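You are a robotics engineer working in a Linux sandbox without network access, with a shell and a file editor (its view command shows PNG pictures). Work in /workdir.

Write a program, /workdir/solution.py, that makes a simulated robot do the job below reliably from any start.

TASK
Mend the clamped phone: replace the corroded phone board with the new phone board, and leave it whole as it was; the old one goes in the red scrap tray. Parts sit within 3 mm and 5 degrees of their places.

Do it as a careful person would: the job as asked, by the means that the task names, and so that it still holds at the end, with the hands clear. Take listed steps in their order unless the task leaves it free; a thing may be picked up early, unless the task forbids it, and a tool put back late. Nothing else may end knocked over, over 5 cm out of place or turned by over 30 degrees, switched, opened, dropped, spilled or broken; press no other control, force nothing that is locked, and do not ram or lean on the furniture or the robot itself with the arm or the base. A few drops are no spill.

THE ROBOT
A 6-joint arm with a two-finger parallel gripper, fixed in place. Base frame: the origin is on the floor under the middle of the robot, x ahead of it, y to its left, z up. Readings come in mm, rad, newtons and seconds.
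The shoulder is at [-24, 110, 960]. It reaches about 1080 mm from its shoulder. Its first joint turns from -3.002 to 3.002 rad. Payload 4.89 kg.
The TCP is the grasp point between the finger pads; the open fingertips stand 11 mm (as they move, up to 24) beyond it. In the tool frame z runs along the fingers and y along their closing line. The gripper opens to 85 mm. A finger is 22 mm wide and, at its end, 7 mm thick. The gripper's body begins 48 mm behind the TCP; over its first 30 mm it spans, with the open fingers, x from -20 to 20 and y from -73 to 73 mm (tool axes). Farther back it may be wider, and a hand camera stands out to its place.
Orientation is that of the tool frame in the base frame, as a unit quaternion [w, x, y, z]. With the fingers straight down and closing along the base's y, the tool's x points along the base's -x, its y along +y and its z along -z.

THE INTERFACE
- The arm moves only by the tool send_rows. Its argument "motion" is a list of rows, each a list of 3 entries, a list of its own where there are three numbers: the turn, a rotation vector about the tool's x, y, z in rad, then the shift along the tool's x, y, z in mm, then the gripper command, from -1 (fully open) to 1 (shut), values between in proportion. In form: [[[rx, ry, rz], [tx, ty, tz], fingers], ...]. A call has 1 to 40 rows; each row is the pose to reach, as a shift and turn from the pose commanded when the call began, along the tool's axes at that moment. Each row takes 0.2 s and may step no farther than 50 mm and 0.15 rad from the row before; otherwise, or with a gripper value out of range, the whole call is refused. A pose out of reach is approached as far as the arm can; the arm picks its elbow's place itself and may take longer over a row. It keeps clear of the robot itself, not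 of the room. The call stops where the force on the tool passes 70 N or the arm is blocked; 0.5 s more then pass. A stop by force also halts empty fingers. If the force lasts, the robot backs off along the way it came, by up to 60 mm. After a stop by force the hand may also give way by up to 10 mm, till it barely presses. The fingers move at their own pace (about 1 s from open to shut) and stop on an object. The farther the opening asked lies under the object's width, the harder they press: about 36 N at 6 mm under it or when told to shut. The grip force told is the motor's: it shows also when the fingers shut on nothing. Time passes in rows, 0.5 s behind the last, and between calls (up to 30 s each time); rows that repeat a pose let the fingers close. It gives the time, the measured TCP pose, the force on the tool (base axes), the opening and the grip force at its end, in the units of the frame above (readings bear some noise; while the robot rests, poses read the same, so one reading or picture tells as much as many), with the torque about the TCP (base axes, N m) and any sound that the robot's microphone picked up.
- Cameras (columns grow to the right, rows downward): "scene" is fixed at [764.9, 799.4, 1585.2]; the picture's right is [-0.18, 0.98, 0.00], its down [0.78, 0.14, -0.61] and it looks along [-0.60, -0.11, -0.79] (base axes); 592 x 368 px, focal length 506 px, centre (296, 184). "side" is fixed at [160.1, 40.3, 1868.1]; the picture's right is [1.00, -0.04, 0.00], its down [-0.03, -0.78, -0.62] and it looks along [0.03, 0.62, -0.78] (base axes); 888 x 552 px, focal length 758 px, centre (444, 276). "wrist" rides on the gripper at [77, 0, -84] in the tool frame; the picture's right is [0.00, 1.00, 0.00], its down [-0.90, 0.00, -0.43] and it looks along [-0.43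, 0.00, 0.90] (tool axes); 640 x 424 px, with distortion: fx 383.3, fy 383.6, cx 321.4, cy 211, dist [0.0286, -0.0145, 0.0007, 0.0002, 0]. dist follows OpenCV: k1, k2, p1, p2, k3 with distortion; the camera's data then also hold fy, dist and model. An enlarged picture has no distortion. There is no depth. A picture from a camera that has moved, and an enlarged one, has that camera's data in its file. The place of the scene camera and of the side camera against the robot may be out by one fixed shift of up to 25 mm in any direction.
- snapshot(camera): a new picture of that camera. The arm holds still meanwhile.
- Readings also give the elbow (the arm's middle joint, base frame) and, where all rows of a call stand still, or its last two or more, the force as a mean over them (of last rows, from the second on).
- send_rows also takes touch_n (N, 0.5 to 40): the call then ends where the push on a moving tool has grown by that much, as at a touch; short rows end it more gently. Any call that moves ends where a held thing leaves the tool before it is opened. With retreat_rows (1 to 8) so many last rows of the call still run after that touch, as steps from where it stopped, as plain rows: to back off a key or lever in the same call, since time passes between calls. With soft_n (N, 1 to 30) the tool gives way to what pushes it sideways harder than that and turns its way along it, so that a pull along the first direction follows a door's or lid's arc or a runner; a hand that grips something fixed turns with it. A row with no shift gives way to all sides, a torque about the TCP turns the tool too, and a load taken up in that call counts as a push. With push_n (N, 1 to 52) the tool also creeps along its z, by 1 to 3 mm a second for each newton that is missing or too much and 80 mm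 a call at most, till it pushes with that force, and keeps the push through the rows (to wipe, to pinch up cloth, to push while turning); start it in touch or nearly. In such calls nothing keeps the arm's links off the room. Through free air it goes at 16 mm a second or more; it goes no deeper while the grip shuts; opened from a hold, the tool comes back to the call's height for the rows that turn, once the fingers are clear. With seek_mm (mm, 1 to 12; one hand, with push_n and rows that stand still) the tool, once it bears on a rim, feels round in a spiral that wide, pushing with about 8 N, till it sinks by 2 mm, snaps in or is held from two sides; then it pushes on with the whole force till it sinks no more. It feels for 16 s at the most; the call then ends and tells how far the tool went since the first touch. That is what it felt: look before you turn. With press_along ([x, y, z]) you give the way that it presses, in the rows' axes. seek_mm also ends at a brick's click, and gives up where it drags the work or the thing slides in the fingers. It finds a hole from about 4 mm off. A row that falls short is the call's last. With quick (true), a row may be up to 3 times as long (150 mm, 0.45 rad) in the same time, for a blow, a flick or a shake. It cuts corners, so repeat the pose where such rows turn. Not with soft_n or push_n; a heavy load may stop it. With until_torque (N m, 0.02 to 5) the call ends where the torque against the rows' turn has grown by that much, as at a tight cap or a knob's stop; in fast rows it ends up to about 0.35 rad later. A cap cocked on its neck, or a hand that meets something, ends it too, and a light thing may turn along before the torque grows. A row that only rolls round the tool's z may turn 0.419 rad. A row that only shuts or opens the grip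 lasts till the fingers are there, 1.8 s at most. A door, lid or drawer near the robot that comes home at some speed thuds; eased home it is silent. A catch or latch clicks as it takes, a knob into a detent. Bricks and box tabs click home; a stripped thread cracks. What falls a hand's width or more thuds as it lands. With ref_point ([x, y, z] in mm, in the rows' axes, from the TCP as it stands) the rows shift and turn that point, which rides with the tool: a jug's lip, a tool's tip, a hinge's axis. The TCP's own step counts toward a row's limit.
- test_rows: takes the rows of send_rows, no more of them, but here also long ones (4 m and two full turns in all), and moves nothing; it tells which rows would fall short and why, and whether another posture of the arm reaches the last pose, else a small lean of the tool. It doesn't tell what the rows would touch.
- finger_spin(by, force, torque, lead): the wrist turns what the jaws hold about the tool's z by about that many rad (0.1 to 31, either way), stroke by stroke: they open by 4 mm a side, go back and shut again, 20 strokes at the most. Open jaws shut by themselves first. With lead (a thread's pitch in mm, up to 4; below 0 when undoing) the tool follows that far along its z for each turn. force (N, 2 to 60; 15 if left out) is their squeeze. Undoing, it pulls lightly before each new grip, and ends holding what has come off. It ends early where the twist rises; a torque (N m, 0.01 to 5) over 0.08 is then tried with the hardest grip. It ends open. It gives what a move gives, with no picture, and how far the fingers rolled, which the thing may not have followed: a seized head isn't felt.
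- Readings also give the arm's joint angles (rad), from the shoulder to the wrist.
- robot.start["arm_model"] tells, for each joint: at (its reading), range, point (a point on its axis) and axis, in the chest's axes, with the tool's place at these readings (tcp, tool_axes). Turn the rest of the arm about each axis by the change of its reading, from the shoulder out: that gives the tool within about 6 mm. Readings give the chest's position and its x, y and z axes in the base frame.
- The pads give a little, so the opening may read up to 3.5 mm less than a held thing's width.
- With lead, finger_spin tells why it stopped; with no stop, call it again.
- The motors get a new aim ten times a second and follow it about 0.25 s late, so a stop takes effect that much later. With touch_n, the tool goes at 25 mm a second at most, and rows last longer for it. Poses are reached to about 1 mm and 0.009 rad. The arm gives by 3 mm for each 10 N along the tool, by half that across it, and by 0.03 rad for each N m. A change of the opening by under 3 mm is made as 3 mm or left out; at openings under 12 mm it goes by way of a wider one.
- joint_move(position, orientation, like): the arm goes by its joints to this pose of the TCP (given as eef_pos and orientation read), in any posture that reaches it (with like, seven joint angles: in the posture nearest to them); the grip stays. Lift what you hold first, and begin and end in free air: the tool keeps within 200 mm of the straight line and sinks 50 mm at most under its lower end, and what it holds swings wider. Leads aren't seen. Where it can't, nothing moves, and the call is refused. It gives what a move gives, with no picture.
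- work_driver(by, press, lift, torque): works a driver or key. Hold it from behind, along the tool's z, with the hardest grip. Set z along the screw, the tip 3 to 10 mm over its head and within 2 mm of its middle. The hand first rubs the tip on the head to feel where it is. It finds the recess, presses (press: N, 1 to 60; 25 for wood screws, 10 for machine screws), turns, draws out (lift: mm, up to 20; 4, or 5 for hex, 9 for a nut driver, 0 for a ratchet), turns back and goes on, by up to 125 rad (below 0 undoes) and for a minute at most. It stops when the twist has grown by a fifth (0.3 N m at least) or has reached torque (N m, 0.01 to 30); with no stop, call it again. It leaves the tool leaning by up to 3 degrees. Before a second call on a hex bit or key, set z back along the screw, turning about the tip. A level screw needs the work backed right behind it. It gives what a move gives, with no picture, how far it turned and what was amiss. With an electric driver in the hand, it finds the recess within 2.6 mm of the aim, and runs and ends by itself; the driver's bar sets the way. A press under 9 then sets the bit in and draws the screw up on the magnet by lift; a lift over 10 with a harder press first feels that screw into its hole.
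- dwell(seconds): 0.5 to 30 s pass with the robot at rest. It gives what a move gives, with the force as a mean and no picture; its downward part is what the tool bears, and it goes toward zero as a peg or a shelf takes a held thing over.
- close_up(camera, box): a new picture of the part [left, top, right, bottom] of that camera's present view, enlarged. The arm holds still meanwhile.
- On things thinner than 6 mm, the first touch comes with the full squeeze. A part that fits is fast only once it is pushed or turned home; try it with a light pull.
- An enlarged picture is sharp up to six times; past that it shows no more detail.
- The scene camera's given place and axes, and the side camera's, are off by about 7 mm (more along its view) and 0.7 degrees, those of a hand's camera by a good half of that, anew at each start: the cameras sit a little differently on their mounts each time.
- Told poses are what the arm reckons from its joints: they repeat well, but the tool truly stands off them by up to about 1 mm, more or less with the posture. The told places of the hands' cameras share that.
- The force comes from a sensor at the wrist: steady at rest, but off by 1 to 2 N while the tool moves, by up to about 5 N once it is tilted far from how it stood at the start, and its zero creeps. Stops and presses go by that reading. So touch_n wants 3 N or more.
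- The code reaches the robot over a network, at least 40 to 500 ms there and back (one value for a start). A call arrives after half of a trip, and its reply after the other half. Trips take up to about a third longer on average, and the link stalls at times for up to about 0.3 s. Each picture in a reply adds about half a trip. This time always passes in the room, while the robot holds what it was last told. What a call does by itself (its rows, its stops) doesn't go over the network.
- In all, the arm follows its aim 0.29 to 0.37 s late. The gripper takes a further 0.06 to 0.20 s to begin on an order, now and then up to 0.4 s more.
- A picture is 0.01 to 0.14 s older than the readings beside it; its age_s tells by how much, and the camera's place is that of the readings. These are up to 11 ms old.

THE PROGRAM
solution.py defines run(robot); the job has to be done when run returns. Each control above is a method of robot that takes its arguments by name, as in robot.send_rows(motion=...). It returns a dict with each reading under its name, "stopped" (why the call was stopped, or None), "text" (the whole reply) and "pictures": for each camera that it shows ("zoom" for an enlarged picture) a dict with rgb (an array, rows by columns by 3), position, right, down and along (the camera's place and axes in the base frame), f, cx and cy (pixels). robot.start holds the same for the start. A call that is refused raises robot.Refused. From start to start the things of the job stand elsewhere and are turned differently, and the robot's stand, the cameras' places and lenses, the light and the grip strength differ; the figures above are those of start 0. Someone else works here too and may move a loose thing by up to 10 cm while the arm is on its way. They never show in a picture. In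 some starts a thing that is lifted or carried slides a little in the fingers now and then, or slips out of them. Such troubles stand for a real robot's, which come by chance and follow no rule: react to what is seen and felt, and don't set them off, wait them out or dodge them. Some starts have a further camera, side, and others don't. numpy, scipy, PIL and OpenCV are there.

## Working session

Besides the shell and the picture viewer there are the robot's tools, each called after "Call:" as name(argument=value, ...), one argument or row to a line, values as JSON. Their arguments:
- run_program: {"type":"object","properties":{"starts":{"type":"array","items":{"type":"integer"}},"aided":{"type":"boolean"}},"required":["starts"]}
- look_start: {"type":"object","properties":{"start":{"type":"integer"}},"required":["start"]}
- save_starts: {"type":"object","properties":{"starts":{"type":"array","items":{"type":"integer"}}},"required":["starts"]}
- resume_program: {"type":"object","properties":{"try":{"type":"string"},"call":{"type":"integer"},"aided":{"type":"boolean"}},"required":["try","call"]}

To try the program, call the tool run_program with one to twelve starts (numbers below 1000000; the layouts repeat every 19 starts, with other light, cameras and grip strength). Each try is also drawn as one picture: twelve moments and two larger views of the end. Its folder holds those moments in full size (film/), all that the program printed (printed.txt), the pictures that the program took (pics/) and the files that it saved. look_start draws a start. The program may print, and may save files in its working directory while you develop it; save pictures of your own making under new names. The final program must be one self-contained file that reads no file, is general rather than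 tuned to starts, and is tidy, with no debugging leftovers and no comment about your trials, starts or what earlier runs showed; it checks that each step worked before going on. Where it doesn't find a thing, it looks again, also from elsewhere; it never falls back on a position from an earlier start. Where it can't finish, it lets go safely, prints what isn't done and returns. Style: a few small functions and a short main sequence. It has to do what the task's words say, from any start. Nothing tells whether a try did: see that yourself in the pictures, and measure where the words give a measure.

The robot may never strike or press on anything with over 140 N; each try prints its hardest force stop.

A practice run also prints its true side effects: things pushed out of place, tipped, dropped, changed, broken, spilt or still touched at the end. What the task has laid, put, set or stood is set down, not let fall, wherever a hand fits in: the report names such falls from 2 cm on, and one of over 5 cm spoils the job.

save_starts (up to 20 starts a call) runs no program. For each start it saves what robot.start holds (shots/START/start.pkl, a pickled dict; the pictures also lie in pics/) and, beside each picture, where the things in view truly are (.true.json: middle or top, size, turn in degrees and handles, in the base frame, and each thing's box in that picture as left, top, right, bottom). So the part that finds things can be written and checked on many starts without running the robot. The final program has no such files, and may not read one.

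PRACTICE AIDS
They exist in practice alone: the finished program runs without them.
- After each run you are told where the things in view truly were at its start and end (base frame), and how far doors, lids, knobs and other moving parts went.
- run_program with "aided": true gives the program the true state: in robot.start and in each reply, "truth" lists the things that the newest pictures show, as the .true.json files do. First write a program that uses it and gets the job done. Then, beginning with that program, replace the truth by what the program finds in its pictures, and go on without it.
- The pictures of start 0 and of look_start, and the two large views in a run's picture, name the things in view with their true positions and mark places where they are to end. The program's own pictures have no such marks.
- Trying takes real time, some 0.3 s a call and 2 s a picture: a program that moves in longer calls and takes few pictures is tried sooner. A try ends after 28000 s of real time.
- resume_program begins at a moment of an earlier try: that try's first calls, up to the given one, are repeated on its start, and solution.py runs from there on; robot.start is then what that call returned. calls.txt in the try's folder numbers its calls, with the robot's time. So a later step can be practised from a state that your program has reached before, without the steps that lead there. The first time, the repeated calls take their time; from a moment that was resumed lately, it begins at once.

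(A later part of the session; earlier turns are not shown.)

Call:
save_starts(
  starts=[19,20,21,22,23,24,25,26,27,28,29,30,31,32,33,34,35,36,37,38],
)

```text
shots/19: start.pkl, pics/000_scene.true.json, pics/000_wrist.true.json, pics/000_side.true.json
shots/20: start.pkl, pics/000_scene.true.json, pics/000_wrist.true.json, pics/000_side.true.json
shots/21: start.pkl, pics/000_scene.true.json, pics/000_wrist.true.json, pics/000_side.true.json
shots/22: start.pkl, pics/000_scene.true.json, pics/000_wrist.true.json, pics/000_side.true.json
shots/23: start.pkl, pics/000_scene.true.json, pics/000_wrist.true.json, pics/000_side.true.json
shots/24: start.pkl, pics/000_scene.true.json, pics/000_wrist.true.json, pics/000_side.true.json
shots/25: start.pkl, pics/000_scene.true.json, pics/000_wrist.true.json, pics/000_side.true.json
shots/26: start.pkl, pics/000_scene.true.json, pics/000_wrist.true.json, pics/000_side.true.json
shots/27: start.pkl, pics/000_scene.true.json, pics/000_wrist.true.json, pics/000_side.true.json
shots/28: start.pkl, pics/000_scene.true.json, pics/000_wrist.true.json, pics/000_side.true.json
shots/29: start.pkl, pics/000_scene.true.json, pics/000_wrist.true.json, pics/000_side.true.json
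shots/30: start.pkl, pics/000_scene.true.json, pics/000_wrist.true.json, pics/000_side.true.json
shots/31: start.pkl, pics/000_scene.true.json, pics/000_wrist.true.json, pics/000_side.true.json
shots/32: start.pkl, pics/000_scene.true.json, pics/000_wrist.true.json, pics/000_side.true.json
shots/33: start.pkl, pics/000_scene.true.json, pics/000_wrist.true.json, pics/000_side.true.json
shots/34: start.pkl, pics/000_scene.true.json, pics/000_wrist.true.json, pics/000_side.true.json
shots/35: start.pkl, pics/000_scene.true.json, pics/000_wrist.true.json, pics/000_side.true.json
shots/36: start.pkl, pics/000_scene.true.json, pics/000_wrist.true.json, pics/000_side.true.json
shots/37: start.pkl, pics/000_scene.true.json, pics/000_wrist.true.json, pics/000_side.true.json
shots/38: start.pkl, pics/000_scene.true.json, pics/000_wrist.true.json, pics/000_side.true.json
```

Call:
save_starts(
  starts=[39,40,41,42,43,44,45,46,47,48,49,50,51,52,53,54,55,56,57,58],
)

```text
shots/39: start.pkl, pics/000_scene.true.json, pics/000_wrist.true.json, pics/000_side.true.json
shots/40: start.pkl, pics/000_scene.true.json, pics/000_wrist.true.json, pics/000_side.true.json
shots/41: start.pkl, pics/000_scene.true.json, pics/000_wrist.true.json, pics/000_side.true.json
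shots/42: start.pkl, pics/000_scene.true.json, pics/000_wrist.true.json, pics/000_side.true.json
shots/43: start.pkl, pics/000_scene.true.json, pics/000_wrist.true.json, pics/000_side.true.json
shots/44: start.pkl, pics/000_scene.true.json, pics/000_wrist.true.json, pics/000_side.true.json
shots/45: start.pkl, pics/000_scene.true.json, pics/000_wrist.true.json, pics/000_side.true.json
shots/46: start.pkl, pics/000_scene.true.json, pics/000_wrist.true.json, pics/000_side.true.json
shots/47: start.pkl, pics/000_scene.true.json, pics/000_wrist.true.json, pics/000_side.true.json
shots/48: start.pkl, pics/000_scene.true.json, pics/000_wrist.true.json, pics/000_side.true.json
shots/49: start.pkl, pics/000_scene.true.json, pics/000_wrist.true.json, pics/000_side.true.json
shots/50: start.pkl, pics/000_scene.true.json, pics/000_wrist.true.json, pics/000_side.true.json
shots/51: start.pkl, pics/000_scene.true.json, pics/000_wrist.true.json, pics/000_side.true.json
shots/52: start.pkl, pics/000_scene.true.json, pics/000_wrist.true.json, pics/000_side.true.json
shots/53: start.pkl, pics/000_scene.true.json, pics/000_wrist.true.json, pics/000_side.true.json
shots/54: start.pkl, pics/000_scene.true.json, pics/000_wrist.true.json, pics/000_side.true.json
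shots/55: start.pkl, pics/000_scene.true.json, pics/000_wrist.true.json, pics/000_side.true.json
shots/56: start.pkl, pics/000_scene.true.json, pics/000_wrist.true.json, pics/000_side.true.json
shots/57: start.pkl, pics/000_scene.true.json, pics/000_wrist.true.json, pics/000_side.true.json
shots/58: start.pkl, pics/000_scene.true.json, pics/000_wrist.true.json, pics/000_side.true.json
```

```bash
cd /workdir; grep "t=268.8" runs/009_start8/printed.txt; python3 -c "
import pickle,json,numpy as np,cv2
ims=[]
for s in range(59):
    d=pickle.load(open(f'shots/{s}/start.pkl','rb'))
    P=d['pictures']; w=P['wrist']
    t=json.load(open(f'shots/{s}/pics/000_scene.true.json'))['things']
    cov=[x for x in t if 'cover' in x['name']]; b=[x for x in t if 'new' in x['name']]
    if s>=19 and s%3==0: print(s,len(P),w['f'],w['cx'],w['dist'][:2],P['scene']['position'],cov[0]['centre'],b[0]['centre'],b[0]['yaw'])
    im=np.vstack([cv2.resize(P[c]['rgb'][:,:,::-1],(160,100),interpolation=cv2.INTER_AREA) for c in ('scene','wrist')])
    cv2.putText(im,str(s),(2,14),0,.5,(0,0,255),2); ims.append(im)
ims.append(ims[0]*0)
cv2.imwrite('view/m1.png',np.vstack([np.hstack(ims[i:i+12]) for i in range(0,60,12)]))
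"
```

```text
go         t=268.8 p=[351.2 653.1 825.4] yaw=45.28 tilt=[-0.04  0.11] F=[-0.2, 0.2, 0.0] T=[-0.04, -0.03, 0.04] w=14.0 g=1.2 ['stopped in row 5: the held thing left the tool; the commanded pose is now the measured one']
21 3 383.3 321.4 [ 0.0286 -0.0145] [1089.7  745.8 1325.8] [435.0, 736.0, 781.0] [411.0, 479.0, 763.0] 42.0
24 3 383.3 321.4 [ 0.0286 -0.0145] [ 843.9 1009.6 1430.9] [364.0, 807.0, 781.0] [344.0, 621.0, 763.0] 68.0
27 3 383.3 321.4 [ 0.0286 -0.0145] [ 975.2  737.2 1352.2] [364.0, 666.0, 781.0] [379.0, 473.0, 763.0] 8.0
30 3 383.3 321.4 [ 0.0286 -0.0145] [ 853.   817.9 1412.4] [329.0, 701.0, 781.0] [220.0, 504.0, 763.0] 23.0
33 3 383.3 321.4 [ 0.0286 -0.0145] [1036.5  742.  1819.3] [364.0, 736.0, 781.0] [381.0, 556.0, 763.0] 54.0
36 3 383.3 321.4 [ 0.0286 -0.0145] [ 918.3  739.  1836.1] [293.0, 736.0, 781.0] [206.0, 576.0, 763.0] 71.0
39 3 383.3 321.4 [ 0.0286 -0.0145] [ 993.2  785.7 1392.2] [328.0, 772.0, 781.0] [323.0, 585.0, 763.0] 19.0
42 3 383.3 321.4 [ 0.0286 -0.0145] [1335.   580.2 1533.1] [329.0, 842.0, 781.0] [210.0, 625.0, 763.0] 17.0
45 3 383.3 321.4 [ 0.0286 -0.0145] [ 707.8 1049.  1382.1] [258.0, 842.0, 781.0] [112.0, 677.0, 763.0] 20.0
48 3 383.3 321.4 [ 0.0286 -0.0145] [ 626.4  901.4 1528.6] [293.0, 807.0, 781.0] [248.0, 644.0, 763.0] 28.0
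51 3 383.3 321.4 [ 0.0286 -0.0145] [ 901.5  948.7 1316.2] [364.0, 807.0, 781.0] [337.0, 609.0, 763.0] 39.0
54 3 383.3 321.4 [ 0.0286 -0.0145] [ 965.1  787.4 1564.3] [470.0, 771.0, 781.0] [449.0, 605.0, 763.0] 41.0
57 3 383.3 321.4 [ 0.0286 -0.0145] [ 878.7 1066.8 1350.6] [329.0, 842.0, 781.0] [248.0, 646.0, 763.0] 33.0
```

View /workdir/view/m1.png

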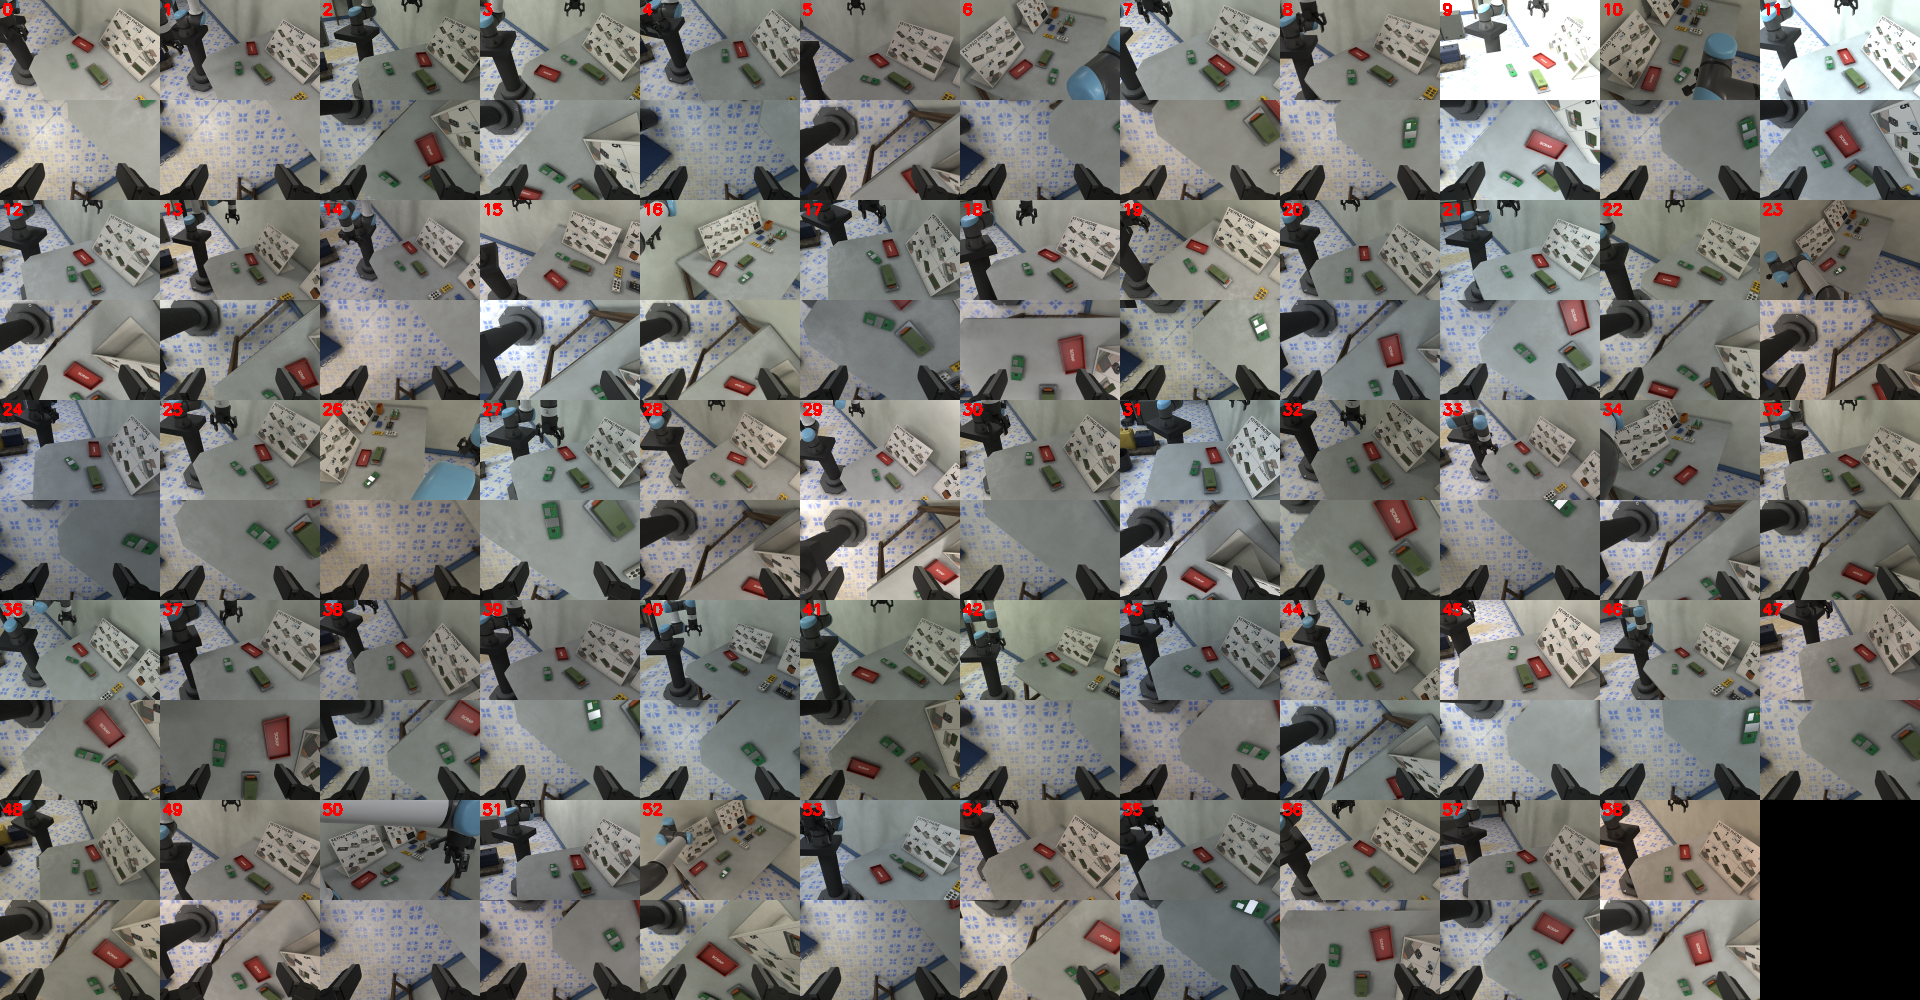

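```bash
cd /workdir; cat > aided.py <<'EOF'
import numpy as np, cv2, pickle
from scipy.spatial.transform import Rotation as Rot
np.set_printoptions(precision=1, suppress=True, linewidth=200)
Z = np.array([0, 0, 1.0])
def quat_R(q): return Rot.from_quat([q[1], q[2], q[3], q[0]]).as_matrix()
def down(yaw, pitch=0.0):
    c, s = np.cos(yaw), np.sin(yaw)
    return np.array([[-c, -s, 0], [-s, c, 0], [0, 0, -1.0]]) @ Rot.from_rotvec([0, pitch, 0]).as_matrix()
def G(w): return float(np.clip(1 - 2 * w / 85.0, -1, 1))
def tip(w): return np.sqrt(57.5 ** 2 - (37 - (85 - w) / 2) ** 2) - 33
class Drop(Exception): pass
LOG = []
class Arm:
    def __init__(self, robot):
        self.robot = robot; r = robot.start; self.last = r
        self.p = np.array(r["eef_pos"], float); self.R = quat_R(r["orientation"]); self.grip = -1; self.held = None
    def send(self, rows, p, R, tag, **kw):
        r = self.last = self.robot.send_rows(motion=rows, **kw)
        m = np.array(r["eef_pos"], float)
        if r["stopped"] or "push_n" in kw:
            if r["stopped"] and "row's line" in r["stopped"]:
                d = p - self.p; self.p = self.p + d * ((m - self.p) @ d) / (d @ d); self.R = R
            else: self.p, self.R = m, quat_R(r["orientation"])
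        else: self.p, self.R = np.array(p, float), R
        heard = [l for l in r["text"].split("\n") if l.startswith("heard")]
        print(f"  {tag:8s} t={r['t']:.1f} p={m} err={m - p} F={r['ft_force']} w={r['gripper_width']} g={r['grasp_force']} {(r['stopped'] or '')[:50]} {heard}")
        if self.held and r["gripper_width"] < self.held - 4:
            self.held = None
            print("DROP in", tag, r["stopped"], "t since grasp", round(r["t"] - self.t0, 1))
            raise Drop
        return r
    def go(self, p, R=None, w=None, step=30.0, hold=1, tag="go", **kw):
        R = self.R if R is None else R; p = np.array(p, float)
        if w is not None: self.grip = G(w)
        d = self.R.T @ (p - self.p); v = Rot.from_matrix(self.R.T @ R).as_rotvec()
        n = min(38, int(max(1, np.ceil(np.linalg.norm(d) / step), np.ceil(np.linalg.norm(v) / 0.12))))
        rows = [[(v * k / n).tolist(), (d * k / n).tolist(), self.grip] for k in range(1, n + 1)]
        return self.send(rows + [rows[-1]] * hold, p, R, tag, **kw)
    def fingers(self, w):
        self.grip = G(w)
        return self.send([[[0, 0, 0], [0, 0, 0], self.grip]] * 2, self.p, self.R, f"fing{w}")
    def snap(self, tag, cam="wrist"):
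        r = self.robot.snapshot(camera=cam)
        pic = dict(r["pictures"][cam]); pic["rgb"] = cv2.imencode(".png", pic["rgb"])[1]
        LOG.append(dict(tag=tag, cam=cam, pic=pic, truth=r["truth"], p=r["eef_pos"], q=r["orientation"], w=r["gripper_width"], t=r["t"]))
        for t in r["truth"]:
            if "centre" in t: 
                if t["name"] in W and not self.held and np.linalg.norm(np.subtract(W[t["name"]]["centre"], t["centre"])) > 2.5 and t["name"] not in MOVED: print("MOVED", t["name"], W[t["name"]]["centre"], W[t["name"]]["yaw"], "->", t["centre"], t["yaw"], "t", r["t"], tag)
                W[t["name"]] = t
                if not self.held: MOVED.discard(t["name"])
            else: W["tray"] = dict(t, centre=t["top"])
W = {}; MOVED = set()
COVER, SPK, BAT, FRAME, OLD, NEW = "ribbed phone cover", "loudspeaker module", "thick battery", "inner frame", "corroded phone board", "new phone board"
# width, height, tip above the bottom, seat u, seat bottom z
P = {COVER: (56, 13, 2, 0, 775), SPK: (36, 10, 3, 37.5, 775), BAT: (42, 10, 1.5, -18, 775), FRAME: (56, 8.5, -4, 0, 770.3), OLD: (44, 4, -3.5, 0, 768), NEW: (44, 4, -3.5, 0, 768)}
def yawof(t):
    return np.radians(t["yaw"])
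def pick(a, name):
    w, h, dz, _, _ = P[name]
    for k in range(3):
        t = W[name]
        a.go([*a.p[:2], max(a.p[2], 835)]); a.go([*t["centre"][:2], 835], down(yawof(t)), w=85, hold=2)
        a.snap("pre " + name)
        if np.linalg.norm(np.subtract(W[name]["centre"], t["centre"])) < 3: break
    t = W[name]
    if t["tilt"] > 3: print("TILTED", t)
    z = max(t["centre"][2] - h / 2 + dz, 750.8) + tip(w)
    a.go([*t["centre"][:2], z + 18], w=w + 12)
    r = a.go([*t["centre"][:2], z], step=4, touch_n=4, tag="down")
    if r["stopped"]: a.go(a.p + Z)
    r = a.fingers(0)
    if abs(r["gripper_width"] - w) > 2:
        print("BAD GRASP"); a.fingers(w + 12); a.go([*a.p[:2], 835]); raise Drop
    MOVED.add(name)
    a.held = w; a.t0 = r["t"]; off = a.p[2] - (t["centre"][2] - h / 2)
    a.go(a.p + 12 * Z, step=2.5, hold=0, tag="pull")
    a.go([*a.p[:2], 793 + off], hold=2, tag="lift")
    a.snap("lifted " + name)
    return off
def inhand(a, name, tag):
    a.snap(tag + " " + name); t = W[name]
    rel = np.array(t["centre"]) - a.p
    print("   in hand", name, rel, t["tilt"])
    return rel
def put(a, name, xy, yaw, floor):
    off = pick(a, name)
    a.go([*xy, a.p[2]], down(yaw), hold=2, tag="carry")
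    rel = inhand(a, name, "over")
    if abs(-rel[2] + P[name][1] / 2 - off) > 1.6 or W[name]["tilt"] > 1: print("SLID", name, -rel[2] + P[name][1] / 2 - off, W[name]["tilt"])
    a.go([*xy, floor + off + 12], tag="lower")
    a.go([*xy, floor + off - 4], step=2.5, touch_n=3, tag="touch")
    a.held = None
    a.fingers(P[name][0] + 8)
    a.go([*xy, 835], hold=2); a.snap("put " + name)
def seat(a, name, c, yaw):
    off = pick(a, name); w, h, dz, su, sz = P[name]
    xy = c[:2] + su * np.array([np.cos(yaw), np.sin(yaw)])
    a.go([*xy, a.p[2]], down(yaw), hold=2, tag="carry")
    rel = inhand(a, name, "over")
    if abs(-rel[2] + h / 2 - off) > 1.6 or W[name]["tilt"] > 1: print("SLID", name, -rel[2] + h / 2 - off, W[name]["tilt"])
    xy = xy - rel[:2] * 0.7; off = -rel[2] + h / 2
    a.go([*xy, sz + off + 12], tag="lower")
    a.go([*xy, sz + off - 3], step=2, touch_n=3, tag="touch")
    print("   contact above seat", round(a.last["eef_pos"][2] - sz - off, 1))
    if name != NEW and a.last["eef_pos"][2] - sz - off < 3.2:
        r = a.send([[[0, 0, 0], [0, 0, 0], 1]] * 4, a.p, a.R, "push", push_n=30)
        if "snap" not in r["text"]: print("NO SNAP", name)
    a.held = None
    a.fingers(w + 8)
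    a.go([*a.p[:2], 835], down(yaw), hold=2); a.snap("seated " + name)
    if abs(W[name]["centre"][2] - h / 2 - sz) > 1.1: print("NOT SEATED", W[name]); raise Drop
def attempt(a, f, name, *args):
    for k in range(3):
        try: return f(a, name, *args)
        except Drop:
            a.held = None
            a.go([*a.p[:2], 850], down(np.arctan2(-a.R[1, 0], -a.R[0, 0])), w=85, hold=3); a.snap("dropped " + name); a.snap("dropped " + name, "scene")
            p = a.p.copy()
            a.go(p + [50, -50, 0], hold=2); a.snap("dropped " + name)
            a.go(p + [-50, 30, 10], hold=2); a.snap("dropped " + name)
            t = W[name]; d = np.array(t["centre"]) - C; u = np.array([np.cos(YAW), np.sin(YAW)])
            print("LANDED", name, "u,v,z", round(d[:2] @ u), round(d[1] * u[0] - d[0] * u[1]), t["centre"][2], "yaw", t["yaw"], "tilt", t["tilt"])
            if t["tilt"] > 20: break
    raise SystemExit
def job(a):
    global C, YAW
    for t in a.robot.start["truth"]:
        W[t["name"] if "centre" in t else "tray"] = t if "centre" in t else dict(t, centre=t["top"])
    a.snap("start", "scene")
    c = C = np.array(W[COVER]["centre"]); yaw = YAW = yawof(W[COVER])
    u = np.array([np.cos(yaw), np.sin(yaw), 0]); v = np.array([-u[1], u[0], 0]); c0 = c * [1, 1, 0]
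    a.go([*(a.p[:2] * min(1, 500 / np.hypot(*a.p[:2]))), 1080])
    a.go([*(c[:2] * 550 / np.hypot(*c[:2])), 1050], down(yaw), hold=2); a.snap("high")
    a.go(c0 - 60 * u + 950 * Z, hold=2); a.snap("survey")
    a.go(c0 - 40 * u - 200 * v + 950 * Z, hold=2); a.snap("survey")
    a.go(c0 + 900 * Z, hold=2); a.snap("cal")
    a.go(c0 + 850 * Z, down(yaw + 1.4), hold=2); a.snap("cal")
    a.go(c0 + 840 * Z, down(yaw), hold=2); a.snap("cal")
    a.go(c0 + 850 * Z, down(yaw - 1.4), hold=2); a.snap("cal")
    a.go(c0 + 840 * Z - 40 * u, down(yaw, 0), hold=2); a.snap("cal")
    a.go(c0 + 820 * Z - 20 * u, w=15)
    a.go(c0 + 805 * Z - 20 * u, step=2, touch_n=3, tag="topz"); print("TOPZ", a.last["eef_pos"][2] - tip(a.last["gripper_width"]))
    LOG.append(dict(tag="topz", z=a.last["eef_pos"][2] - tip(a.last["gripper_width"])))
    du = 40 if np.hypot(*c[:2]) < 850 else 10
    spots = {COVER: (du + 30, -200), SPK: (du - 20, -105), BAT: (du + 20, -290), FRAME: (du + 30, 0)}
    spots = {COVER: (du + 10, -270), SPK: (du - 25, -180), BAT: (du + 45, -180), FRAME: (du, -100)}
    for n in (COVER, SPK, BAT, FRAME):
        attempt(a, put, n, (c + spots[n][0] * u + spots[n][1] * v)[:2], yaw, 750)
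    t = W["tray"]; ty = (yawof(t) - yaw + np.pi / 2) % np.pi - np.pi / 2 + yaw
    a.go([*t["centre"][:2], 850], down(ty), w=85, hold=2); a.snap("tray"); t = W["tray"]
    attempt(a, put, OLD, t["centre"][:2], ty, 754)
    for n in (NEW, FRAME, BAT, SPK, COVER):
        attempt(a, seat, n, c, yaw)
    a.go(c0 + 900 * Z, w=85); a.snap("end"); print("DONE")
def run(robot):
    try: job(Arm(robot))
    except SystemExit: print("GAVE UP")
    finally: pickle.dump(LOG, open("log.pkl", "wb"))
EOF
cp aided.py solution.py
```

```text
(no output)
```

Call:
run_program(
  starts=[0,8,9],
  aided=true,
)

```text
start 0: the program crashed; ended at 0 s after 1 calls; force stops 0; side effects: none; picture: runs/012_start0/film.png
truly, at the start (base frame, mm): new phone board middle [248.0, 646.0, 763.0], turned 33.0 degrees; inner frame middle [329.0, 842.0, 774.0], turned 45.0 degrees; ribbed phone cover middle [329.0, 842.0, 781.0], turned 45.0 degrees; red scrap tray top [78.0, 699.0, 754.0], turned 62.0 degrees
truly, at the end (base frame, mm): new phone board middle [248.0, 646.0, 763.0], turned 33.0 degrees; inner frame middle [329.0, 842.0, 774.0], turned 45.0 degrees; ribbed phone cover middle [329.0, 842.0, 781.0], turned 45.0 degrees; red scrap tray top [78.0, 699.0, 754.0], turned 62.0 degrees
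Traceback (most recent call last):
  File "solution.py", line 156, in run
    try: job(Arm(robot))
         ~~~^^^^^^^^^^^^
  File "solution.py", line 129, in job
    a.snap("start", "scene")
    ~~~~~~^^^^^^^^^^^^^^^^^^
  File "solution.py", line 45, in snap
    LOG.append(dict(tag=tag, cam=cam, pic=pic, truth=r["truth"], p=r["eef_pos"], q=r["orientation"], w=r["gripper_width"], t=r["t"]))
                                                                   ~^^^^^^^^^^^
KeyError: 'eef_pos'

start 8: the program crashed; ended at 0 s after 1 calls; force stops 0; side effects: none; picture: runs/012_start8/film.png
truly, at the start (base frame, mm): new phone board middle [379.0, 473.0, 763.0], turned 8.0 degrees; inner frame middle [364.0, 666.0, 774.0], turned 45.0 degrees; ribbed phone cover middle [364.0, 666.0, 781.0], turned 45.0 degrees; red scrap tray top [126.0, 517.0, 754.0], turned 43.0 degrees; red scrap tray middle [126.0, 517.0, 760.0], turned 43.0 degrees
truly, at the end (base frame, mm): new phone board middle [379.0, 473.0, 763.0], turned 8.0 degrees; inner frame middle [364.0, 666.0, 774.0], turned 45.0 degrees; ribbed phone cover middle [364.0, 666.0, 781.0], turned 45.0 degrees; red scrap tray top [126.0, 517.0, 754.0], turned 43.0 degrees; red scrap tray middle [126.0, 517.0, 760.0], turned 43.0 degrees
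Traceback (most recent call last):
  File "solution.py", line 156, in run
    try: job(Arm(robot))
         ~~~^^^^^^^^^^^^
  File "solution.py", line 129, in job
    a.snap("start", "scene")
    ~~~~~~^^^^^^^^^^^^^^^^^^
  File "solution.py", line 45, in snap
    LOG.append(dict(tag=tag, cam=cam, pic=pic, truth=r["truth"], p=r["eef_pos"], q=r["orientation"], w=r["gripper_width"], t=r["t"]))
                                                                   ~^^^^^^^^^^^
KeyError: 'eef_pos'

start 9: the program crashed; ended at 1 s after 1 calls; force stops 0; side effects: none; picture: runs/012_start9/film.png
truly, at the start (base frame, mm): new phone board middle [437.0, 537.0, 763.0], turned 52.0 degrees; inner frame middle [435.0, 736.0, 774.0], turned 45.0 degrees; ribbed phone cover middle [435.0, 736.0, 781.0], turned 45.0 degrees; red scrap tray top [231.0, 694.0, 754.0], turned 65.0 degrees; red scrap tray middle [231.0, 694.0, 760.0], turned 65.0 degrees; phone leaflet middle [105.0, 844.0, 883.0], turned 41.0 degrees; board rest middle [437.0, 537.0, 755.0], turned 52.0 degrees
truly, at the end (base frame, mm): new phone board middle [437.0, 537.0, 763.0], turned 52.0 degrees; inner frame middle [435.0, 736.0, 774.0], turned 45.0 degrees; ribbed phone cover middle [435.0, 736.0, 781.0], turned 45.0 degrees; red scrap tray top [231.0, 694.0, 754.0], turned 65.0 degrees; red scrap tray middle [231.0, 694.0, 760.0], turned 65.0 degrees; phone leaflet middle [105.0, 844.0, 883.0], turned 41.0 degrees; board rest middle [437.0, 537.0, 755.0], turned 52.0 degrees
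Traceback (most recent call last):
  File "solution.py", line 156, in run
    try: job(Arm(robot))
         ~~~^^^^^^^^^^^^
  File "solution.py", line 129, in job
    a.snap("start", "scene")
    ~~~~~~^^^^^^^^^^^^^^^^^^
  File "solution.py", line 45, in snap
    LOG.append(dict(tag=tag, cam=cam, pic=pic, truth=r["truth"], p=r["eef_pos"], q=r["orientation"], w=r["gripper_width"], t=r["t"]))
                                                                   ~^^^^^^^^^^^
KeyError: 'eef_pos'
```

```bash
cd /workdir; for d in runs/01[0-2]*; do echo $d; ls $d | tr '\n' ' '; echo; grep -E "^[A-Z]|contact|push|Error" $d/printed.txt | cut -c1-170; done
```

```text
runs/012_start0
calls.txt film film.png log.pkl pics printed.txt solution.py 
Traceback (most recent call last):
KeyError: 'eef_pos'
runs/012_start8
calls.txt film film.png log.pkl pics printed.txt solution.py 
Traceback (most recent call last):
KeyError: 'eef_pos'
runs/012_start9
calls.txt film film.png log.pkl pics printed.txt solution.py 
Traceback (most recent call last):
KeyError: 'eef_pos'
```

```bash
cd /workdir; sed -i 's/p=r\["eef_pos"\], q=r\["orientation"\], w=r\["gripper_width"\], t=r\["t"\]))/p=self.last["eef_pos"], q=self.last["orientation"], w=self.last["gripper_width"], t=self.last["t"]))/; s/"t", r\["t"\], tag)/"t", self.last["t"], tag)/' aided.py; cp aided.py solution.py
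```

```text
(no output)
```

Call:
run_program(
  starts=[0,8,9],
  aided=true,
)

```text
start 0: the program crashed; ended at 60 s after 36 calls; force stops 0; side effects: none; picture: runs/013_start0/film.png
truly, at the start (base frame, mm): new phone board middle [248.0, 646.0, 763.0], turned 33.0 degrees; inner frame middle [329.0, 842.0, 774.0], turned 45.0 degrees; ribbed phone cover middle [329.0, 842.0, 781.0], turned 45.0 degrees; red scrap tray top [78.0, 699.0, 754.0], turned 62.0 degrees
truly, at the end (base frame, mm): new phone board middle [248.0, 646.0, 763.0], turned 33.0 degrees; inner frame middle [329.0, 842.0, 774.0], turned 45.0 degrees; thick battery middle [316.0, 829.0, 780.0], turned 45.0 degrees; loudspeaker module middle [356.0, 869.0, 780.0], turned 45.0 degrees; ribbed phone cover middle [535.0, 665.0, 756.0], turned 45.0 degrees; red scrap tray top [78.0, 699.0, 754.0], turned 62.0 degrees; tall cell comb middle [555.0, 1005.0, 762.0], turned 135.0 degrees; flat cell comb middle [463.0, 1097.0, 754.0], turned 135.0 degrees
.4 -0.7] F=[-0.3, -0.1, -0.3] w=85.3 g=0.0  []
  go       t=31.4 p=[300.7 813.5 839.9] err=[-0.  -0.2 -0.1] F=[-0.4, 0.9, -0.1] w=85.3 g=0.1  []
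  go       t=33.8 p=[315.1 827.6 819.6] err=[ 0.2 -0.3 -0.4] F=[-0.3, 0.4, 0.1] w=14.8 g=0.1  []
  topz     t=35.9 p=[315.3 827.8 812. ] err=[ 0.4 -0.1  7. ] F=[0.3, 1.1, 1.1] w=14.8 g=0.1 stopped in row 7: the force on the tool changed by []
TOPZ 787.5313998778463
  go       t=37.2 p=[314.9 827.2 834.9] err=[ 0.  -0.7 -0.1] F=[-0.2, 0.1, -0.8] w=14.8 g=0.0  []
  go       t=38.7 p=[329.1 841.7 835.2] err=[ 0.1 -0.3  0.2] F=[0.0, 0.5, 0.4] w=85.3 g=0.1  []
  go       t=40.6 p=[329.2 841.7 814. ] err=[ 0.2 -0.3 -0.4] F=[0.6, 0.4, 0.2] w=68.4 g=0.2  []
  down     t=42.7 p=[329.1 841.7 796.7] err=[ 0.1 -0.3  0.3] F=[0.0, 0.6, 0.0] w=68.4 g=0.1  []
  fing0    t=44.4 p=[328.4 842.7 797.2] err=[-0.6  0.7  0.8] F=[-2.1, 3.1, 2.3] w=56.0 g=34.3  []
  pull     t=46.4 p=[329.8 841.7 808. ] err=[ 0.8 -0.3 -0.4] F=[-0.5, 0.0, 0.9] w=56.0 g=35.1  ['heard: pop']
  lift     t=47.9 p=[329.8 841.8 814.9] err=[ 0.8 -0.2 -0. ] F=[-0.9, 0.8, -0.4] w=56.0 g=34.8  []
  carry    t=51.6 p=[534.3 665.  815.1] err=[ 0.2 -0.2  0.2] F=[-0.4, 0.6, 0.6] w=56.0 g=34.8  []
   in hand ribbed phone cover [  0.9  -0.2 -15.9] 0
  lower    t=53.5 p=[534.2 665.3 784.1] err=[0.1 0.1 0.2] F=[-0.4, -0.3, -0.6] w=56.0 g=34.8  []
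  touch    t=55.8 p=[534.4 665.7 772.7] err=[0.3 0.5 4.8] F=[0.0, -0.3, 0.7] w=56.0 g=35.0 stopped in row 7: the force on the tool changed by []
  fing64   t=57.5 p=[534.8 664.6 772.8] err=[ 0.7 -0.6  0.1] F=[0.6, 0.1, 0.4] w=64.1 g=0.1  []
  go       t=59.4 p=[534.5 665.  835.2] err=[ 0.4 -0.2  0.2] F=[-0.6, 0.6, 0.5] w=64.1 g=0.0  []
Traceback (most recent call last):
  File "solution.py", line 156, in run
    try: job(Arm(robot))
         ~~~^^^^^^^^^^^^
  File "solution.py", line 148, in job
    attempt(a, put, n, (c + spots[n][0] * u + spots[n][1] * v)[:2], yaw, 750)
    ~~~~~~~^^^^^^^^^^^^^^^^^^^^^^^^^^^^^^^^^^^^^^^^^^^^^^^^^^^^^^^^^^^^^^^^^^
  File "solution.py", line 114, in attempt
    try: return f(a, name, *args)
                ~^^^^^^^^^^^^^^^^
  File "solution.py", line 86, in put
    off = pick(a, name)
  File "solution.py", line 61, in pick
    t = W[name]
        ~^^^^^^
KeyError: 'loudspeaker module'

start 8: the program crashed; ended at 51 s after 36 calls; force stops 0; side effects: none; picture: runs/013_start8/film.png
truly, at the start (base frame, mm): new phone board middle [379.0, 473.0, 763.0], turned 8.0 degrees; inner frame middle [364.0, 666.0, 774.0], turned 45.0 degrees; ribbed phone cover middle [364.0, 666.0, 781.0], turned 45.0 degrees; red scrap tray top [126.0, 517.0, 754.0], turned 43.0 degrees; red scrap tray middle [126.0, 517.0, 760.0], turned 43.0 degrees
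truly, at the end (base frame, mm): new phone board middle [379.0, 473.0, 763.0], turned 8.0 degrees; inner frame middle [364.0, 666.0, 774.0], turned 45.0 degrees; thick battery middle [351.0, 653.0, 780.0], turned 45.0 degrees; loudspeaker module middle [391.0, 692.0, 780.0], turned 45.0 degrees; ribbed phone cover middle [590.0, 510.0, 756.0], turned 45.0 degrees; red scrap tray top [126.0, 517.0, 754.0], turned 43.0 degrees; tall cell comb middle [590.0, 828.0, 762.0], turned 135.0 degrees; flat cell comb middle [498.0, 920.0, 754.0], turned 135.0 degrees
F=[-0.1, 0.0, -0.3] w=85.0 g=0.0  []
  go       t=26.8 p=[336.4 637.8 839.8] err=[ 0.7  0.1 -0.2] F=[0.0, 0.0, 0.2] w=85.0 g=0.1  []
  go       t=28.1 p=[350.5 651.6 819.7] err=[ 0.6 -0.3 -0.3] F=[-0.2, 0.0, -0.1] w=19.9 g=1.2  []
  topz     t=30.0 p=[350.5 651.4 811.7] err=[ 0.6 -0.5  6.7] F=[-0.2, 0.2, 1.0] w=15.2 g=0.1 stopped in row 7: the force on the tool changed by []
TOPZ 787.2383606220637
  go       t=31.1 p=[350.5 651.4 834.8] err=[ 0.6 -0.5 -0.2] F=[-0.2, 0.0, -0.6] w=15.6 g=0.1  []
  go       t=32.4 p=[364.3 665.8 835. ] err=[ 0.3 -0.2  0. ] F=[-0.4, -0.4, 0.1] w=85.0 g=0.1  []
  go       t=33.7 p=[364.4 665.5 814.7] err=[ 0.4 -0.5  0.3] F=[-0.2, 0.1, 0.0] w=68.2 g=0.1  []
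  down     t=35.6 p=[364.4 665.7 796.8] err=[ 0.4 -0.3  0.4] F=[0.0, 0.1, 0.0] w=68.2 g=0.1  []
  fing0    t=37.8 p=[364.2 665.9 797.1] err=[ 0.2 -0.1  0.7] F=[-0.3, -0.1, 2.7] w=56.2 g=30.9  []
  pull     t=39.5 p=[364.4 666.  808.6] err=[0.4 0.  0.2] F=[-0.3, -0.2, -0.7] w=56.2 g=31.0  ['heard: pop']
  lift     t=40.9 p=[364.3 666.1 814.4] err=[ 0.3  0.1 -0.5] F=[-0.2, 0.0, -0.5] w=56.2 g=30.9  []
  carry    t=44.1 p=[590.7 510.3 814.9] err=[ 0.4 -0.1 -0. ] F=[-0.2, 0.4, -0.4] w=56.2 g=31.4  []
   in hand ribbed phone cover [ -0.3  -0.4 -15.9] 0
  lower    t=45.6 p=[590.7 510.1 784.1] err=[ 0.4 -0.3  0.2] F=[-0.4, 0.1, 0.5] w=56.2 g=30.6  []
  touch    t=47.6 p=[590.6 510.2 772.8] err=[ 0.3 -0.2  4.9] F=[0.1, 0.1, 0.9] w=56.2 g=30.8 stopped in row 7: the force on the tool changed by []
  fing64   t=49.0 p=[590.6 510.2 772.8] err=[ 0.3 -0.2  0. ] F=[-0.1, -0.1, 0.4] w=64.0 g=0.0  []
  go       t=50.7 p=[590.8 510.2 834.9] err=[ 0.5 -0.2 -0.1] F=[0.0, -0.2, -0.1] w=64.0 g=0.1  []
Traceback (most recent call last):
  File "solution.py", line 156, in run
    try: job(Arm(robot))
         ~~~^^^^^^^^^^^^
  File "solution.py", line 148, in job
    attempt(a, put, n, (c + spots[n][0] * u + spots[n][1] * v)[:2], yaw, 750)
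    ~~~~~~~^^^^^^^^^^^^^^^^^^^^^^^^^^^^^^^^^^^^^^^^^^^^^^^^^^^^^^^^^^^^^^^^^^
  File "solution.py", line 114, in attempt
    try: return f(a, name, *args)
                ~^^^^^^^^^^^^^^^^
  File "solution.py", line 86, in put
    off = pick(a, name)
  File "solution.py", line 61, in pick
    t = W[name]
        ~^^^^^^
KeyError: 'loudspeaker module'

start 9: the program crashed; ended at 62 s after 36 calls; force stops 0; side effects: none; picture: runs/013_start9/film.png
truly, at the start (base frame, mm): new phone board middle [437.0, 537.0, 763.0], turned 52.0 degrees; inner frame middle [435.0, 736.0, 774.0], turned 45.0 degrees; ribbed phone cover middle [435.0, 736.0, 781.0], turned 45.0 degrees; red scrap tray top [231.0, 694.0, 754.0], turned 65.0 degrees; red scrap tray middle [231.0, 694.0, 760.0], turned 65.0 degrees; phone leaflet middle [105.0, 844.0, 883.0], turned 41.0 degrees; board rest middle [437.0, 537.0, 755.0], turned 52.0 degrees
truly, at the end (base frame, mm): new phone board middle [437.0, 537.0, 763.0], turned 52.0 degrees; inner frame middle [435.0, 736.0, 774.0], turned 45.0 degrees; thick battery middle [422.0, 723.0, 780.0], turned 45.0 degrees; loudspeaker module middle [462.0, 763.0, 780.0], turned 45.0 degrees; ribbed phone cover middle [639.0, 559.0, 756.0], turned 45.0 degrees; red scrap tray top [231.0, 694.0, 754.0], turned 65.0 degrees; tall cell comb middle [661.0, 899.0, 762.0], turned 135.0 degrees; red scrap tray middle [231.0, 694.0, 760.0], turned 65.0 degrees; flat cell comb middle [569.0, 991.0, 754.0], turned 135.0 degrees
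.3] F=[-0.7, -0.2, -0.7] w=85.2 g=0.1  []
  go       t=32.4 p=[407.1 707.3 840.7] err=[ 0.4 -0.4  0.7] F=[-0.4, -0.7, -0.7] w=85.2 g=0.0  []
  go       t=34.9 p=[420.7 722.5 820.5] err=[-0.2  0.6  0.5] F=[-0.5, -0.5, -0.4] w=15.2 g=0.1  []
  topz     t=37.1 p=[421.3 722.2 811.3] err=[0.4 0.3 6.3] F=[0.2, -0.3, 0.1] w=15.2 g=0.1 stopped in row 7: the force on the tool changed by []
TOPZ 786.8383606220636
  go       t=38.5 p=[421.1 721.8 834.9] err=[ 0.2 -0.1 -0.1] F=[-0.3, -0.2, -0.4] w=15.2 g=0.0  []
  go       t=40.0 p=[435.5 736.  835. ] err=[0.5 0.  0. ] F=[-0.1, -0.7, -0.3] w=85.2 g=0.1  []
  go       t=41.8 p=[435.3 736.3 814.5] err=[0.3 0.3 0.1] F=[0.6, -0.5, 0.0] w=68.4 g=0.1  []
  down     t=44.0 p=[435.6 736.5 796.7] err=[0.6 0.5 0.3] F=[-0.9, -0.5, -0.1] w=68.4 g=0.0  []
  fing0    t=46.3 p=[435.9 736.2 797. ] err=[0.9 0.2 0.6] F=[2.5, -1.4, 1.5] w=56.0 g=31.7  []
  pull     t=48.2 p=[435.2 736.1 807.9] err=[ 0.2  0.1 -0.5] F=[0.6, 0.5, -0.9] w=56.0 g=31.1  ['heard: pop']
  lift     t=49.8 p=[435.1 736.3 814.8] err=[ 0.1  0.3 -0.1] F=[-0.2, -0.2, -0.3] w=56.0 g=31.4  []
  carry    t=53.6 p=[640.6 559.4 814.8] err=[ 0.5  0.2 -0.1] F=[-0.3, 0.1, 0.3] w=56.0 g=31.2  []
   in hand ribbed phone cover [ -0.1  -0.2 -15.9] 0
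  lower    t=55.7 p=[640.1 559.2 784. ] err=[ 0.  -0.   0.1] F=[-0.2, -0.2, -0.3] w=56.0 g=31.5  []
  touch    t=57.9 p=[640.3 559.3 772.5] err=[0.2 0.1 4.6] F=[0.0, -0.4, -0.5] w=56.0 g=31.5 stopped in row 7: the force on the tool changed by []
  fing64   t=59.5 p=[640.3 559.4 772.4] err=[ 0.2  0.2 -0.1] F=[-0.1, -0.6, -0.2] w=64.0 g=0.2  []
  go       t=61.4 p=[640.1 559.4 834.8] err=[ 0.   0.2 -0.2] F=[0.0, 0.2, -0.2] w=64.0 g=0.2  []
Traceback (most recent call last):
  File "solution.py", line 156, in run
    try: job(Arm(robot))
         ~~~^^^^^^^^^^^^
  File "solution.py", line 148, in job
    attempt(a, put, n, (c + spots[n][0] * u + spots[n][1] * v)[:2], yaw, 750)
    ~~~~~~~^^^^^^^^^^^^^^^^^^^^^^^^^^^^^^^^^^^^^^^^^^^^^^^^^^^^^^^^^^^^^^^^^^
  File "solution.py", line 114, in attempt
    try: return f(a, name, *args)
                ~^^^^^^^^^^^^^^^^
  File "solution.py", line 86, in put
    off = pick(a, name)
  File "solution.py", line 61, in pick
    t = W[name]
        ~^^^^^^
KeyError: 'loudspeaker module'
```

```bash
cd /workdir; for d in runs/013*; do echo $d; grep -E "^[A-Z]|contact|push|Error" $d/printed.txt | cut -c1-170; done
```

```text
runs/013_start0
TOPZ 787.5313998778463
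Traceback (most recent call last):
KeyError: 'loudspeaker module'
runs/013_start8
TOPZ 787.2383606220637
Traceback (most recent call last):
KeyError: 'loudspeaker module'
runs/013_start9
TOPZ 786.8383606220636
Traceback (most recent call last):
KeyError: 'loudspeaker module'
```

```bash
cd /workdir; python3 - <<'EOF'
s=open('aided.py').read()
s=s.replace('LOG = []\n','LOG = []\nimport builtins\n_f = open("log.txt", "w")\ndef print(*a): builtins.print(*a, file=_f, flush=True)\n')
s=s.replace('''    for k in range(3):
        t = W[name]''','''    W.setdefault(name, dict(W[FRAME], centre=C + P[name][3] * np.array([np.cos(YAW), np.sin(YAW), 0])))
    for k in range(3):
        t = W[name]''')
s=s.replace('''    W.setdefault(name, dict(''','''    if name not in W: MOVED.add(name)
    W.setdefault(name, dict(''')
open('aided.py','w').write(s)
EOF
cp aided.py solution.py
```

```text
(no output)
```

Call:
run_program(
  starts=[0,8,9],
  aided=true,
)

```text
start 0: the program ran to its end; ended at 302 s after 191 calls; force stops 0; side effects: none; picture: runs/014_start0/film.png
truly, at the start (base frame, mm): new phone board middle [248.0, 646.0, 763.0], turned 33.0 degrees; inner frame middle [329.0, 842.0, 774.0], turned 45.0 degrees; ribbed phone cover middle [329.0, 842.0, 781.0], turned 45.0 degrees; red scrap tray top [78.0, 699.0, 754.0], turned 62.0 degrees
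truly, at the end (base frame, mm): new phone board middle [329.0, 842.0, 770.0], turned 45.0 degrees; inner frame middle [329.0, 842.0, 774.0], turned 45.0 degrees; ribbed phone cover middle [329.0, 842.0, 781.0], turned 45.0 degrees; corroded phone board middle [135.0, 682.0, 756.0], turned 52.0 degrees; red scrap tray top [130.0, 686.0, 754.0], turned 53.0 degrees; board rest middle [248.0, 646.0, 755.0], turned 33.0 degrees; red scrap tray middle [130.0, 686.0, 760.0], turned 53.0 degrees; phone leaflet middle [109.0, 1036.0, 883.0], turned 45.0 degrees; tall cell comb middle [555.0, 1005.0, 762.0], turned 135.0 degrees; flat cell comb middle [463.0, 1097.0, 754.0], turned 135.0 degrees; power bank base middle [619.0, 1132.0, 800.0], turned 45.0 degrees; charge board middle [541.0, 1210.0, 766.0], turned 45.0 degrees

start 8: the program ran to its end; ended at 259 s after 189 calls; force stops 0; side effects: none; picture: runs/014_start8/film.png
truly, at the start (base frame, mm): new phone board middle [379.0, 473.0, 763.0], turned 8.0 degrees; inner frame middle [364.0, 666.0, 774.0], turned 45.0 degrees; ribbed phone cover middle [364.0, 666.0, 781.0], turned 45.0 degrees; red scrap tray top [126.0, 517.0, 754.0], turned 43.0 degrees; red scrap tray middle [126.0, 517.0, 760.0], turned 43.0 degrees
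truly, at the end (base frame, mm): new phone board middle [364.0, 665.0, 770.0], turned 45.0 degrees; inner frame middle [364.0, 666.0, 774.0], turned 45.0 degrees; ribbed phone cover middle [364.0, 666.0, 781.0], turned 45.0 degrees; corroded phone board middle [186.0, 507.0, 756.0], turned 34.0 degrees; red scrap tray top [183.0, 511.0, 754.0], turned 35.0 degrees; board rest middle [379.0, 473.0, 755.0], turned 8.0 degrees; red scrap tray middle [183.0, 511.0, 760.0], turned 35.0 degrees; phone leaflet middle [132.0, 839.0, 883.0], turned 39.0 degrees; tall cell comb middle [590.0, 828.0, 762.0], turned 135.0 degrees; flat cell comb middle [498.0, 920.0, 754.0], turned 135.0 degrees; power bank base middle [654.0, 956.0, 800.0], turned 45.0 degrees; charge board middle [576.0, 1033.0, 766.0], turned 45.0 degrees; short board rest middle [576.0, 1033.0, 755.0], turned 45.0 degrees

start 9: the program ran to its end; ended at 309 s after 191 calls; force stops 0; side effects: none; picture: runs/014_start9/film.png
truly, at the start (base frame, mm): new phone board middle [437.0, 537.0, 763.0], turned 52.0 degrees; inner frame middle [435.0, 736.0, 774.0], turned 45.0 degrees; ribbed phone cover middle [435.0, 736.0, 781.0], turned 45.0 degrees; red scrap tray top [231.0, 694.0, 754.0], turned 65.0 degrees; red scrap tray middle [231.0, 694.0, 760.0], turned 65.0 degrees; phone leaflet middle [105.0, 844.0, 883.0], turned 41.0 degrees; board rest middle [437.0, 537.0, 755.0], turned 52.0 degrees
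truly, at the end (base frame, mm): new phone board middle [435.0, 737.0, 770.0], turned 45.0 degrees; inner frame middle [435.0, 736.0, 774.0], turned 45.0 degrees; ribbed phone cover middle [435.0, 736.0, 781.0], turned 45.0 degrees; corroded phone board middle [292.0, 648.0, 764.0], turned 61.0 degrees; red scrap tray top [297.0, 644.0, 763.0], turned 62.0 degrees; red scrap tray middle [295.0, 645.0, 769.0], turned 62.0 degrees; board rest middle [437.0, 537.0, 755.0], turned 52.0 degrees; tall cell comb middle [661.0, 899.0, 762.0], turned 135.0 degrees; flat cell comb middle [569.0, 991.0, 754.0], turned 135.0 degrees; phone leaflet middle [105.0, 844.0, 883.0], turned 41.0 degrees; power bank base middle [725.0, 1026.0, 800.0], turned 45.0 degrees; charge board middle [647.0, 1104.0, 766.0], turned 45.0 degrees; short board rest middle [647.0, 1104.0, 755.0], turned 45.0 degrees
```

```bash
cd /workdir; for d in runs/014*; do echo $d; grep -E "^[A-Z]|contact|push|Error" $d/log.txt | cut -c1-170; done
```

```text
runs/014_start0
TOPZ 787.5313998778463
MOVED red scrap tray [78.0, 699.0, 760.0] 62.0 -> [79.0, 699.0, 818.0] 62.0 t 161.9 put corroded phone board
MOVED corroded phone board [79.0, 699.0, 814.0] 62.0 -> [135.0, 682.0, 756.0] 52.0 t 166.2 pre new phone board
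MOVED red scrap tray [79.0, 699.0, 818.0] 62.0 -> [130.0, 686.0, 760.0] 53.0 t 166.2 pre new phone board
   contact above seat 0.2
   contact above seat 0.6
  push     t=209.1 p=[328.4 842.4 790.7] err=[ 0.1  0.4 -1.4] F=[-3.8, -7.1, 28.6] w=56.0 g=35.2  ['heard: snap']
   contact above seat 1.5
  push     t=237.7 p=[316.  830.1 797.5] err=[ 0.2 -0.1 -1.4] F=[-4.3, -6.8, 26.5] w=42.0 g=35.4  ['heard: snap']
   contact above seat 2.9
  push     t=265.3 p=[354.7 868.1 799.7] err=[ 0.2 -0.1 -1.8] F=[-2.3, -3.3, 27.1] w=36.0 g=35.7  []
NO SNAP loudspeaker module
   contact above seat 1.2
  push     t=295.2 p=[328.8 842.6 794.9] err=[ 0.5 -0.1 -1.4] F=[-3.2, -7.3, 27.4] w=56.0 g=35.9  ['heard: snap']
DONE
runs/014_start8
TOPZ 787.2383606220637
SLID ribbed phone cover 5.5 0
SLID inner frame 4.25 0
MOVED red scrap tray [126.0, 517.0, 760.0] 43.0 -> [127.0, 516.0, 819.0] 43.0 t 140.0 put corroded phone board
MOVED red scrap tray [127.0, 516.0, 819.0] 43.0 -> [183.0, 511.0, 760.0] 35.0 t 144.2 pre new phone board
   contact above seat 1.2
   contact above seat 0.5
  push     t=181.2 p=[364.1 665.7 790.7] err=[ 0.1 -1.  -1.3] F=[-5.6, -7.6, 28.1] w=56.2 g=31.6  ['heard: snap']
   contact above seat 3.6
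   contact above seat 1.1
  push     t=227.1 p=[390.6 692.6 800.9] err=[ 0.4  0.4 -1.3] F=[-4.5, -6.5, 28.4] w=35.9 g=31.9  ['heard: snap']
   contact above seat 1.2
  push     t=252.5 p=[364.1 665.5 794.5] err=[ 0.1 -1.2 -1.4] F=[-5.4, -8.5, 28.1] w=56.2 g=31.7  ['heard: snap']
DONE
runs/014_start9
TOPZ 786.9383606220637
MOVED red scrap tray [231.0, 694.0, 760.0] 65.0 -> [230.0, 694.0, 819.0] 66.0 t 167.0 put corroded phone board
MOVED red scrap tray [230.0, 694.0, 819.0] 66.0 -> [295.0, 645.0, 769.0] 62.0 t 172.0 pre new phone board
   contact above seat 0.0
   contact above seat 1.4
  push     t=215.5 p=[436.4 736.8 791.7] err=[ 0.   0.8 -1.2] F=[-5.9, -7.7, 26.7] w=56.0 g=31.0  ['heard: snap']
   contact above seat 1.3
  push     t=244.2 p=[422.9 723.1 796.6] err=[ 0.4 -0.4 -1.2] F=[-4.6, -8.1, 26.6] w=42.0 g=32.0  ['heard: snap']
   contact above seat 1.8
  push     t=272.7 p=[461.3 761.2 798.8] err=[ 0.1 -0.3 -0.8] F=[-5.0, -6.0, 28.1] w=36.0 g=31.6  []
NO SNAP loudspeaker module
   contact above seat 1.0
  push     t=302.1 p=[436.  735.8 793.9] err=[ 0.3 -0.2 -1.4] F=[-2.7, -5.9, 27.0] w=56.0 g=31.3  ['heard: snap']
DONE
```

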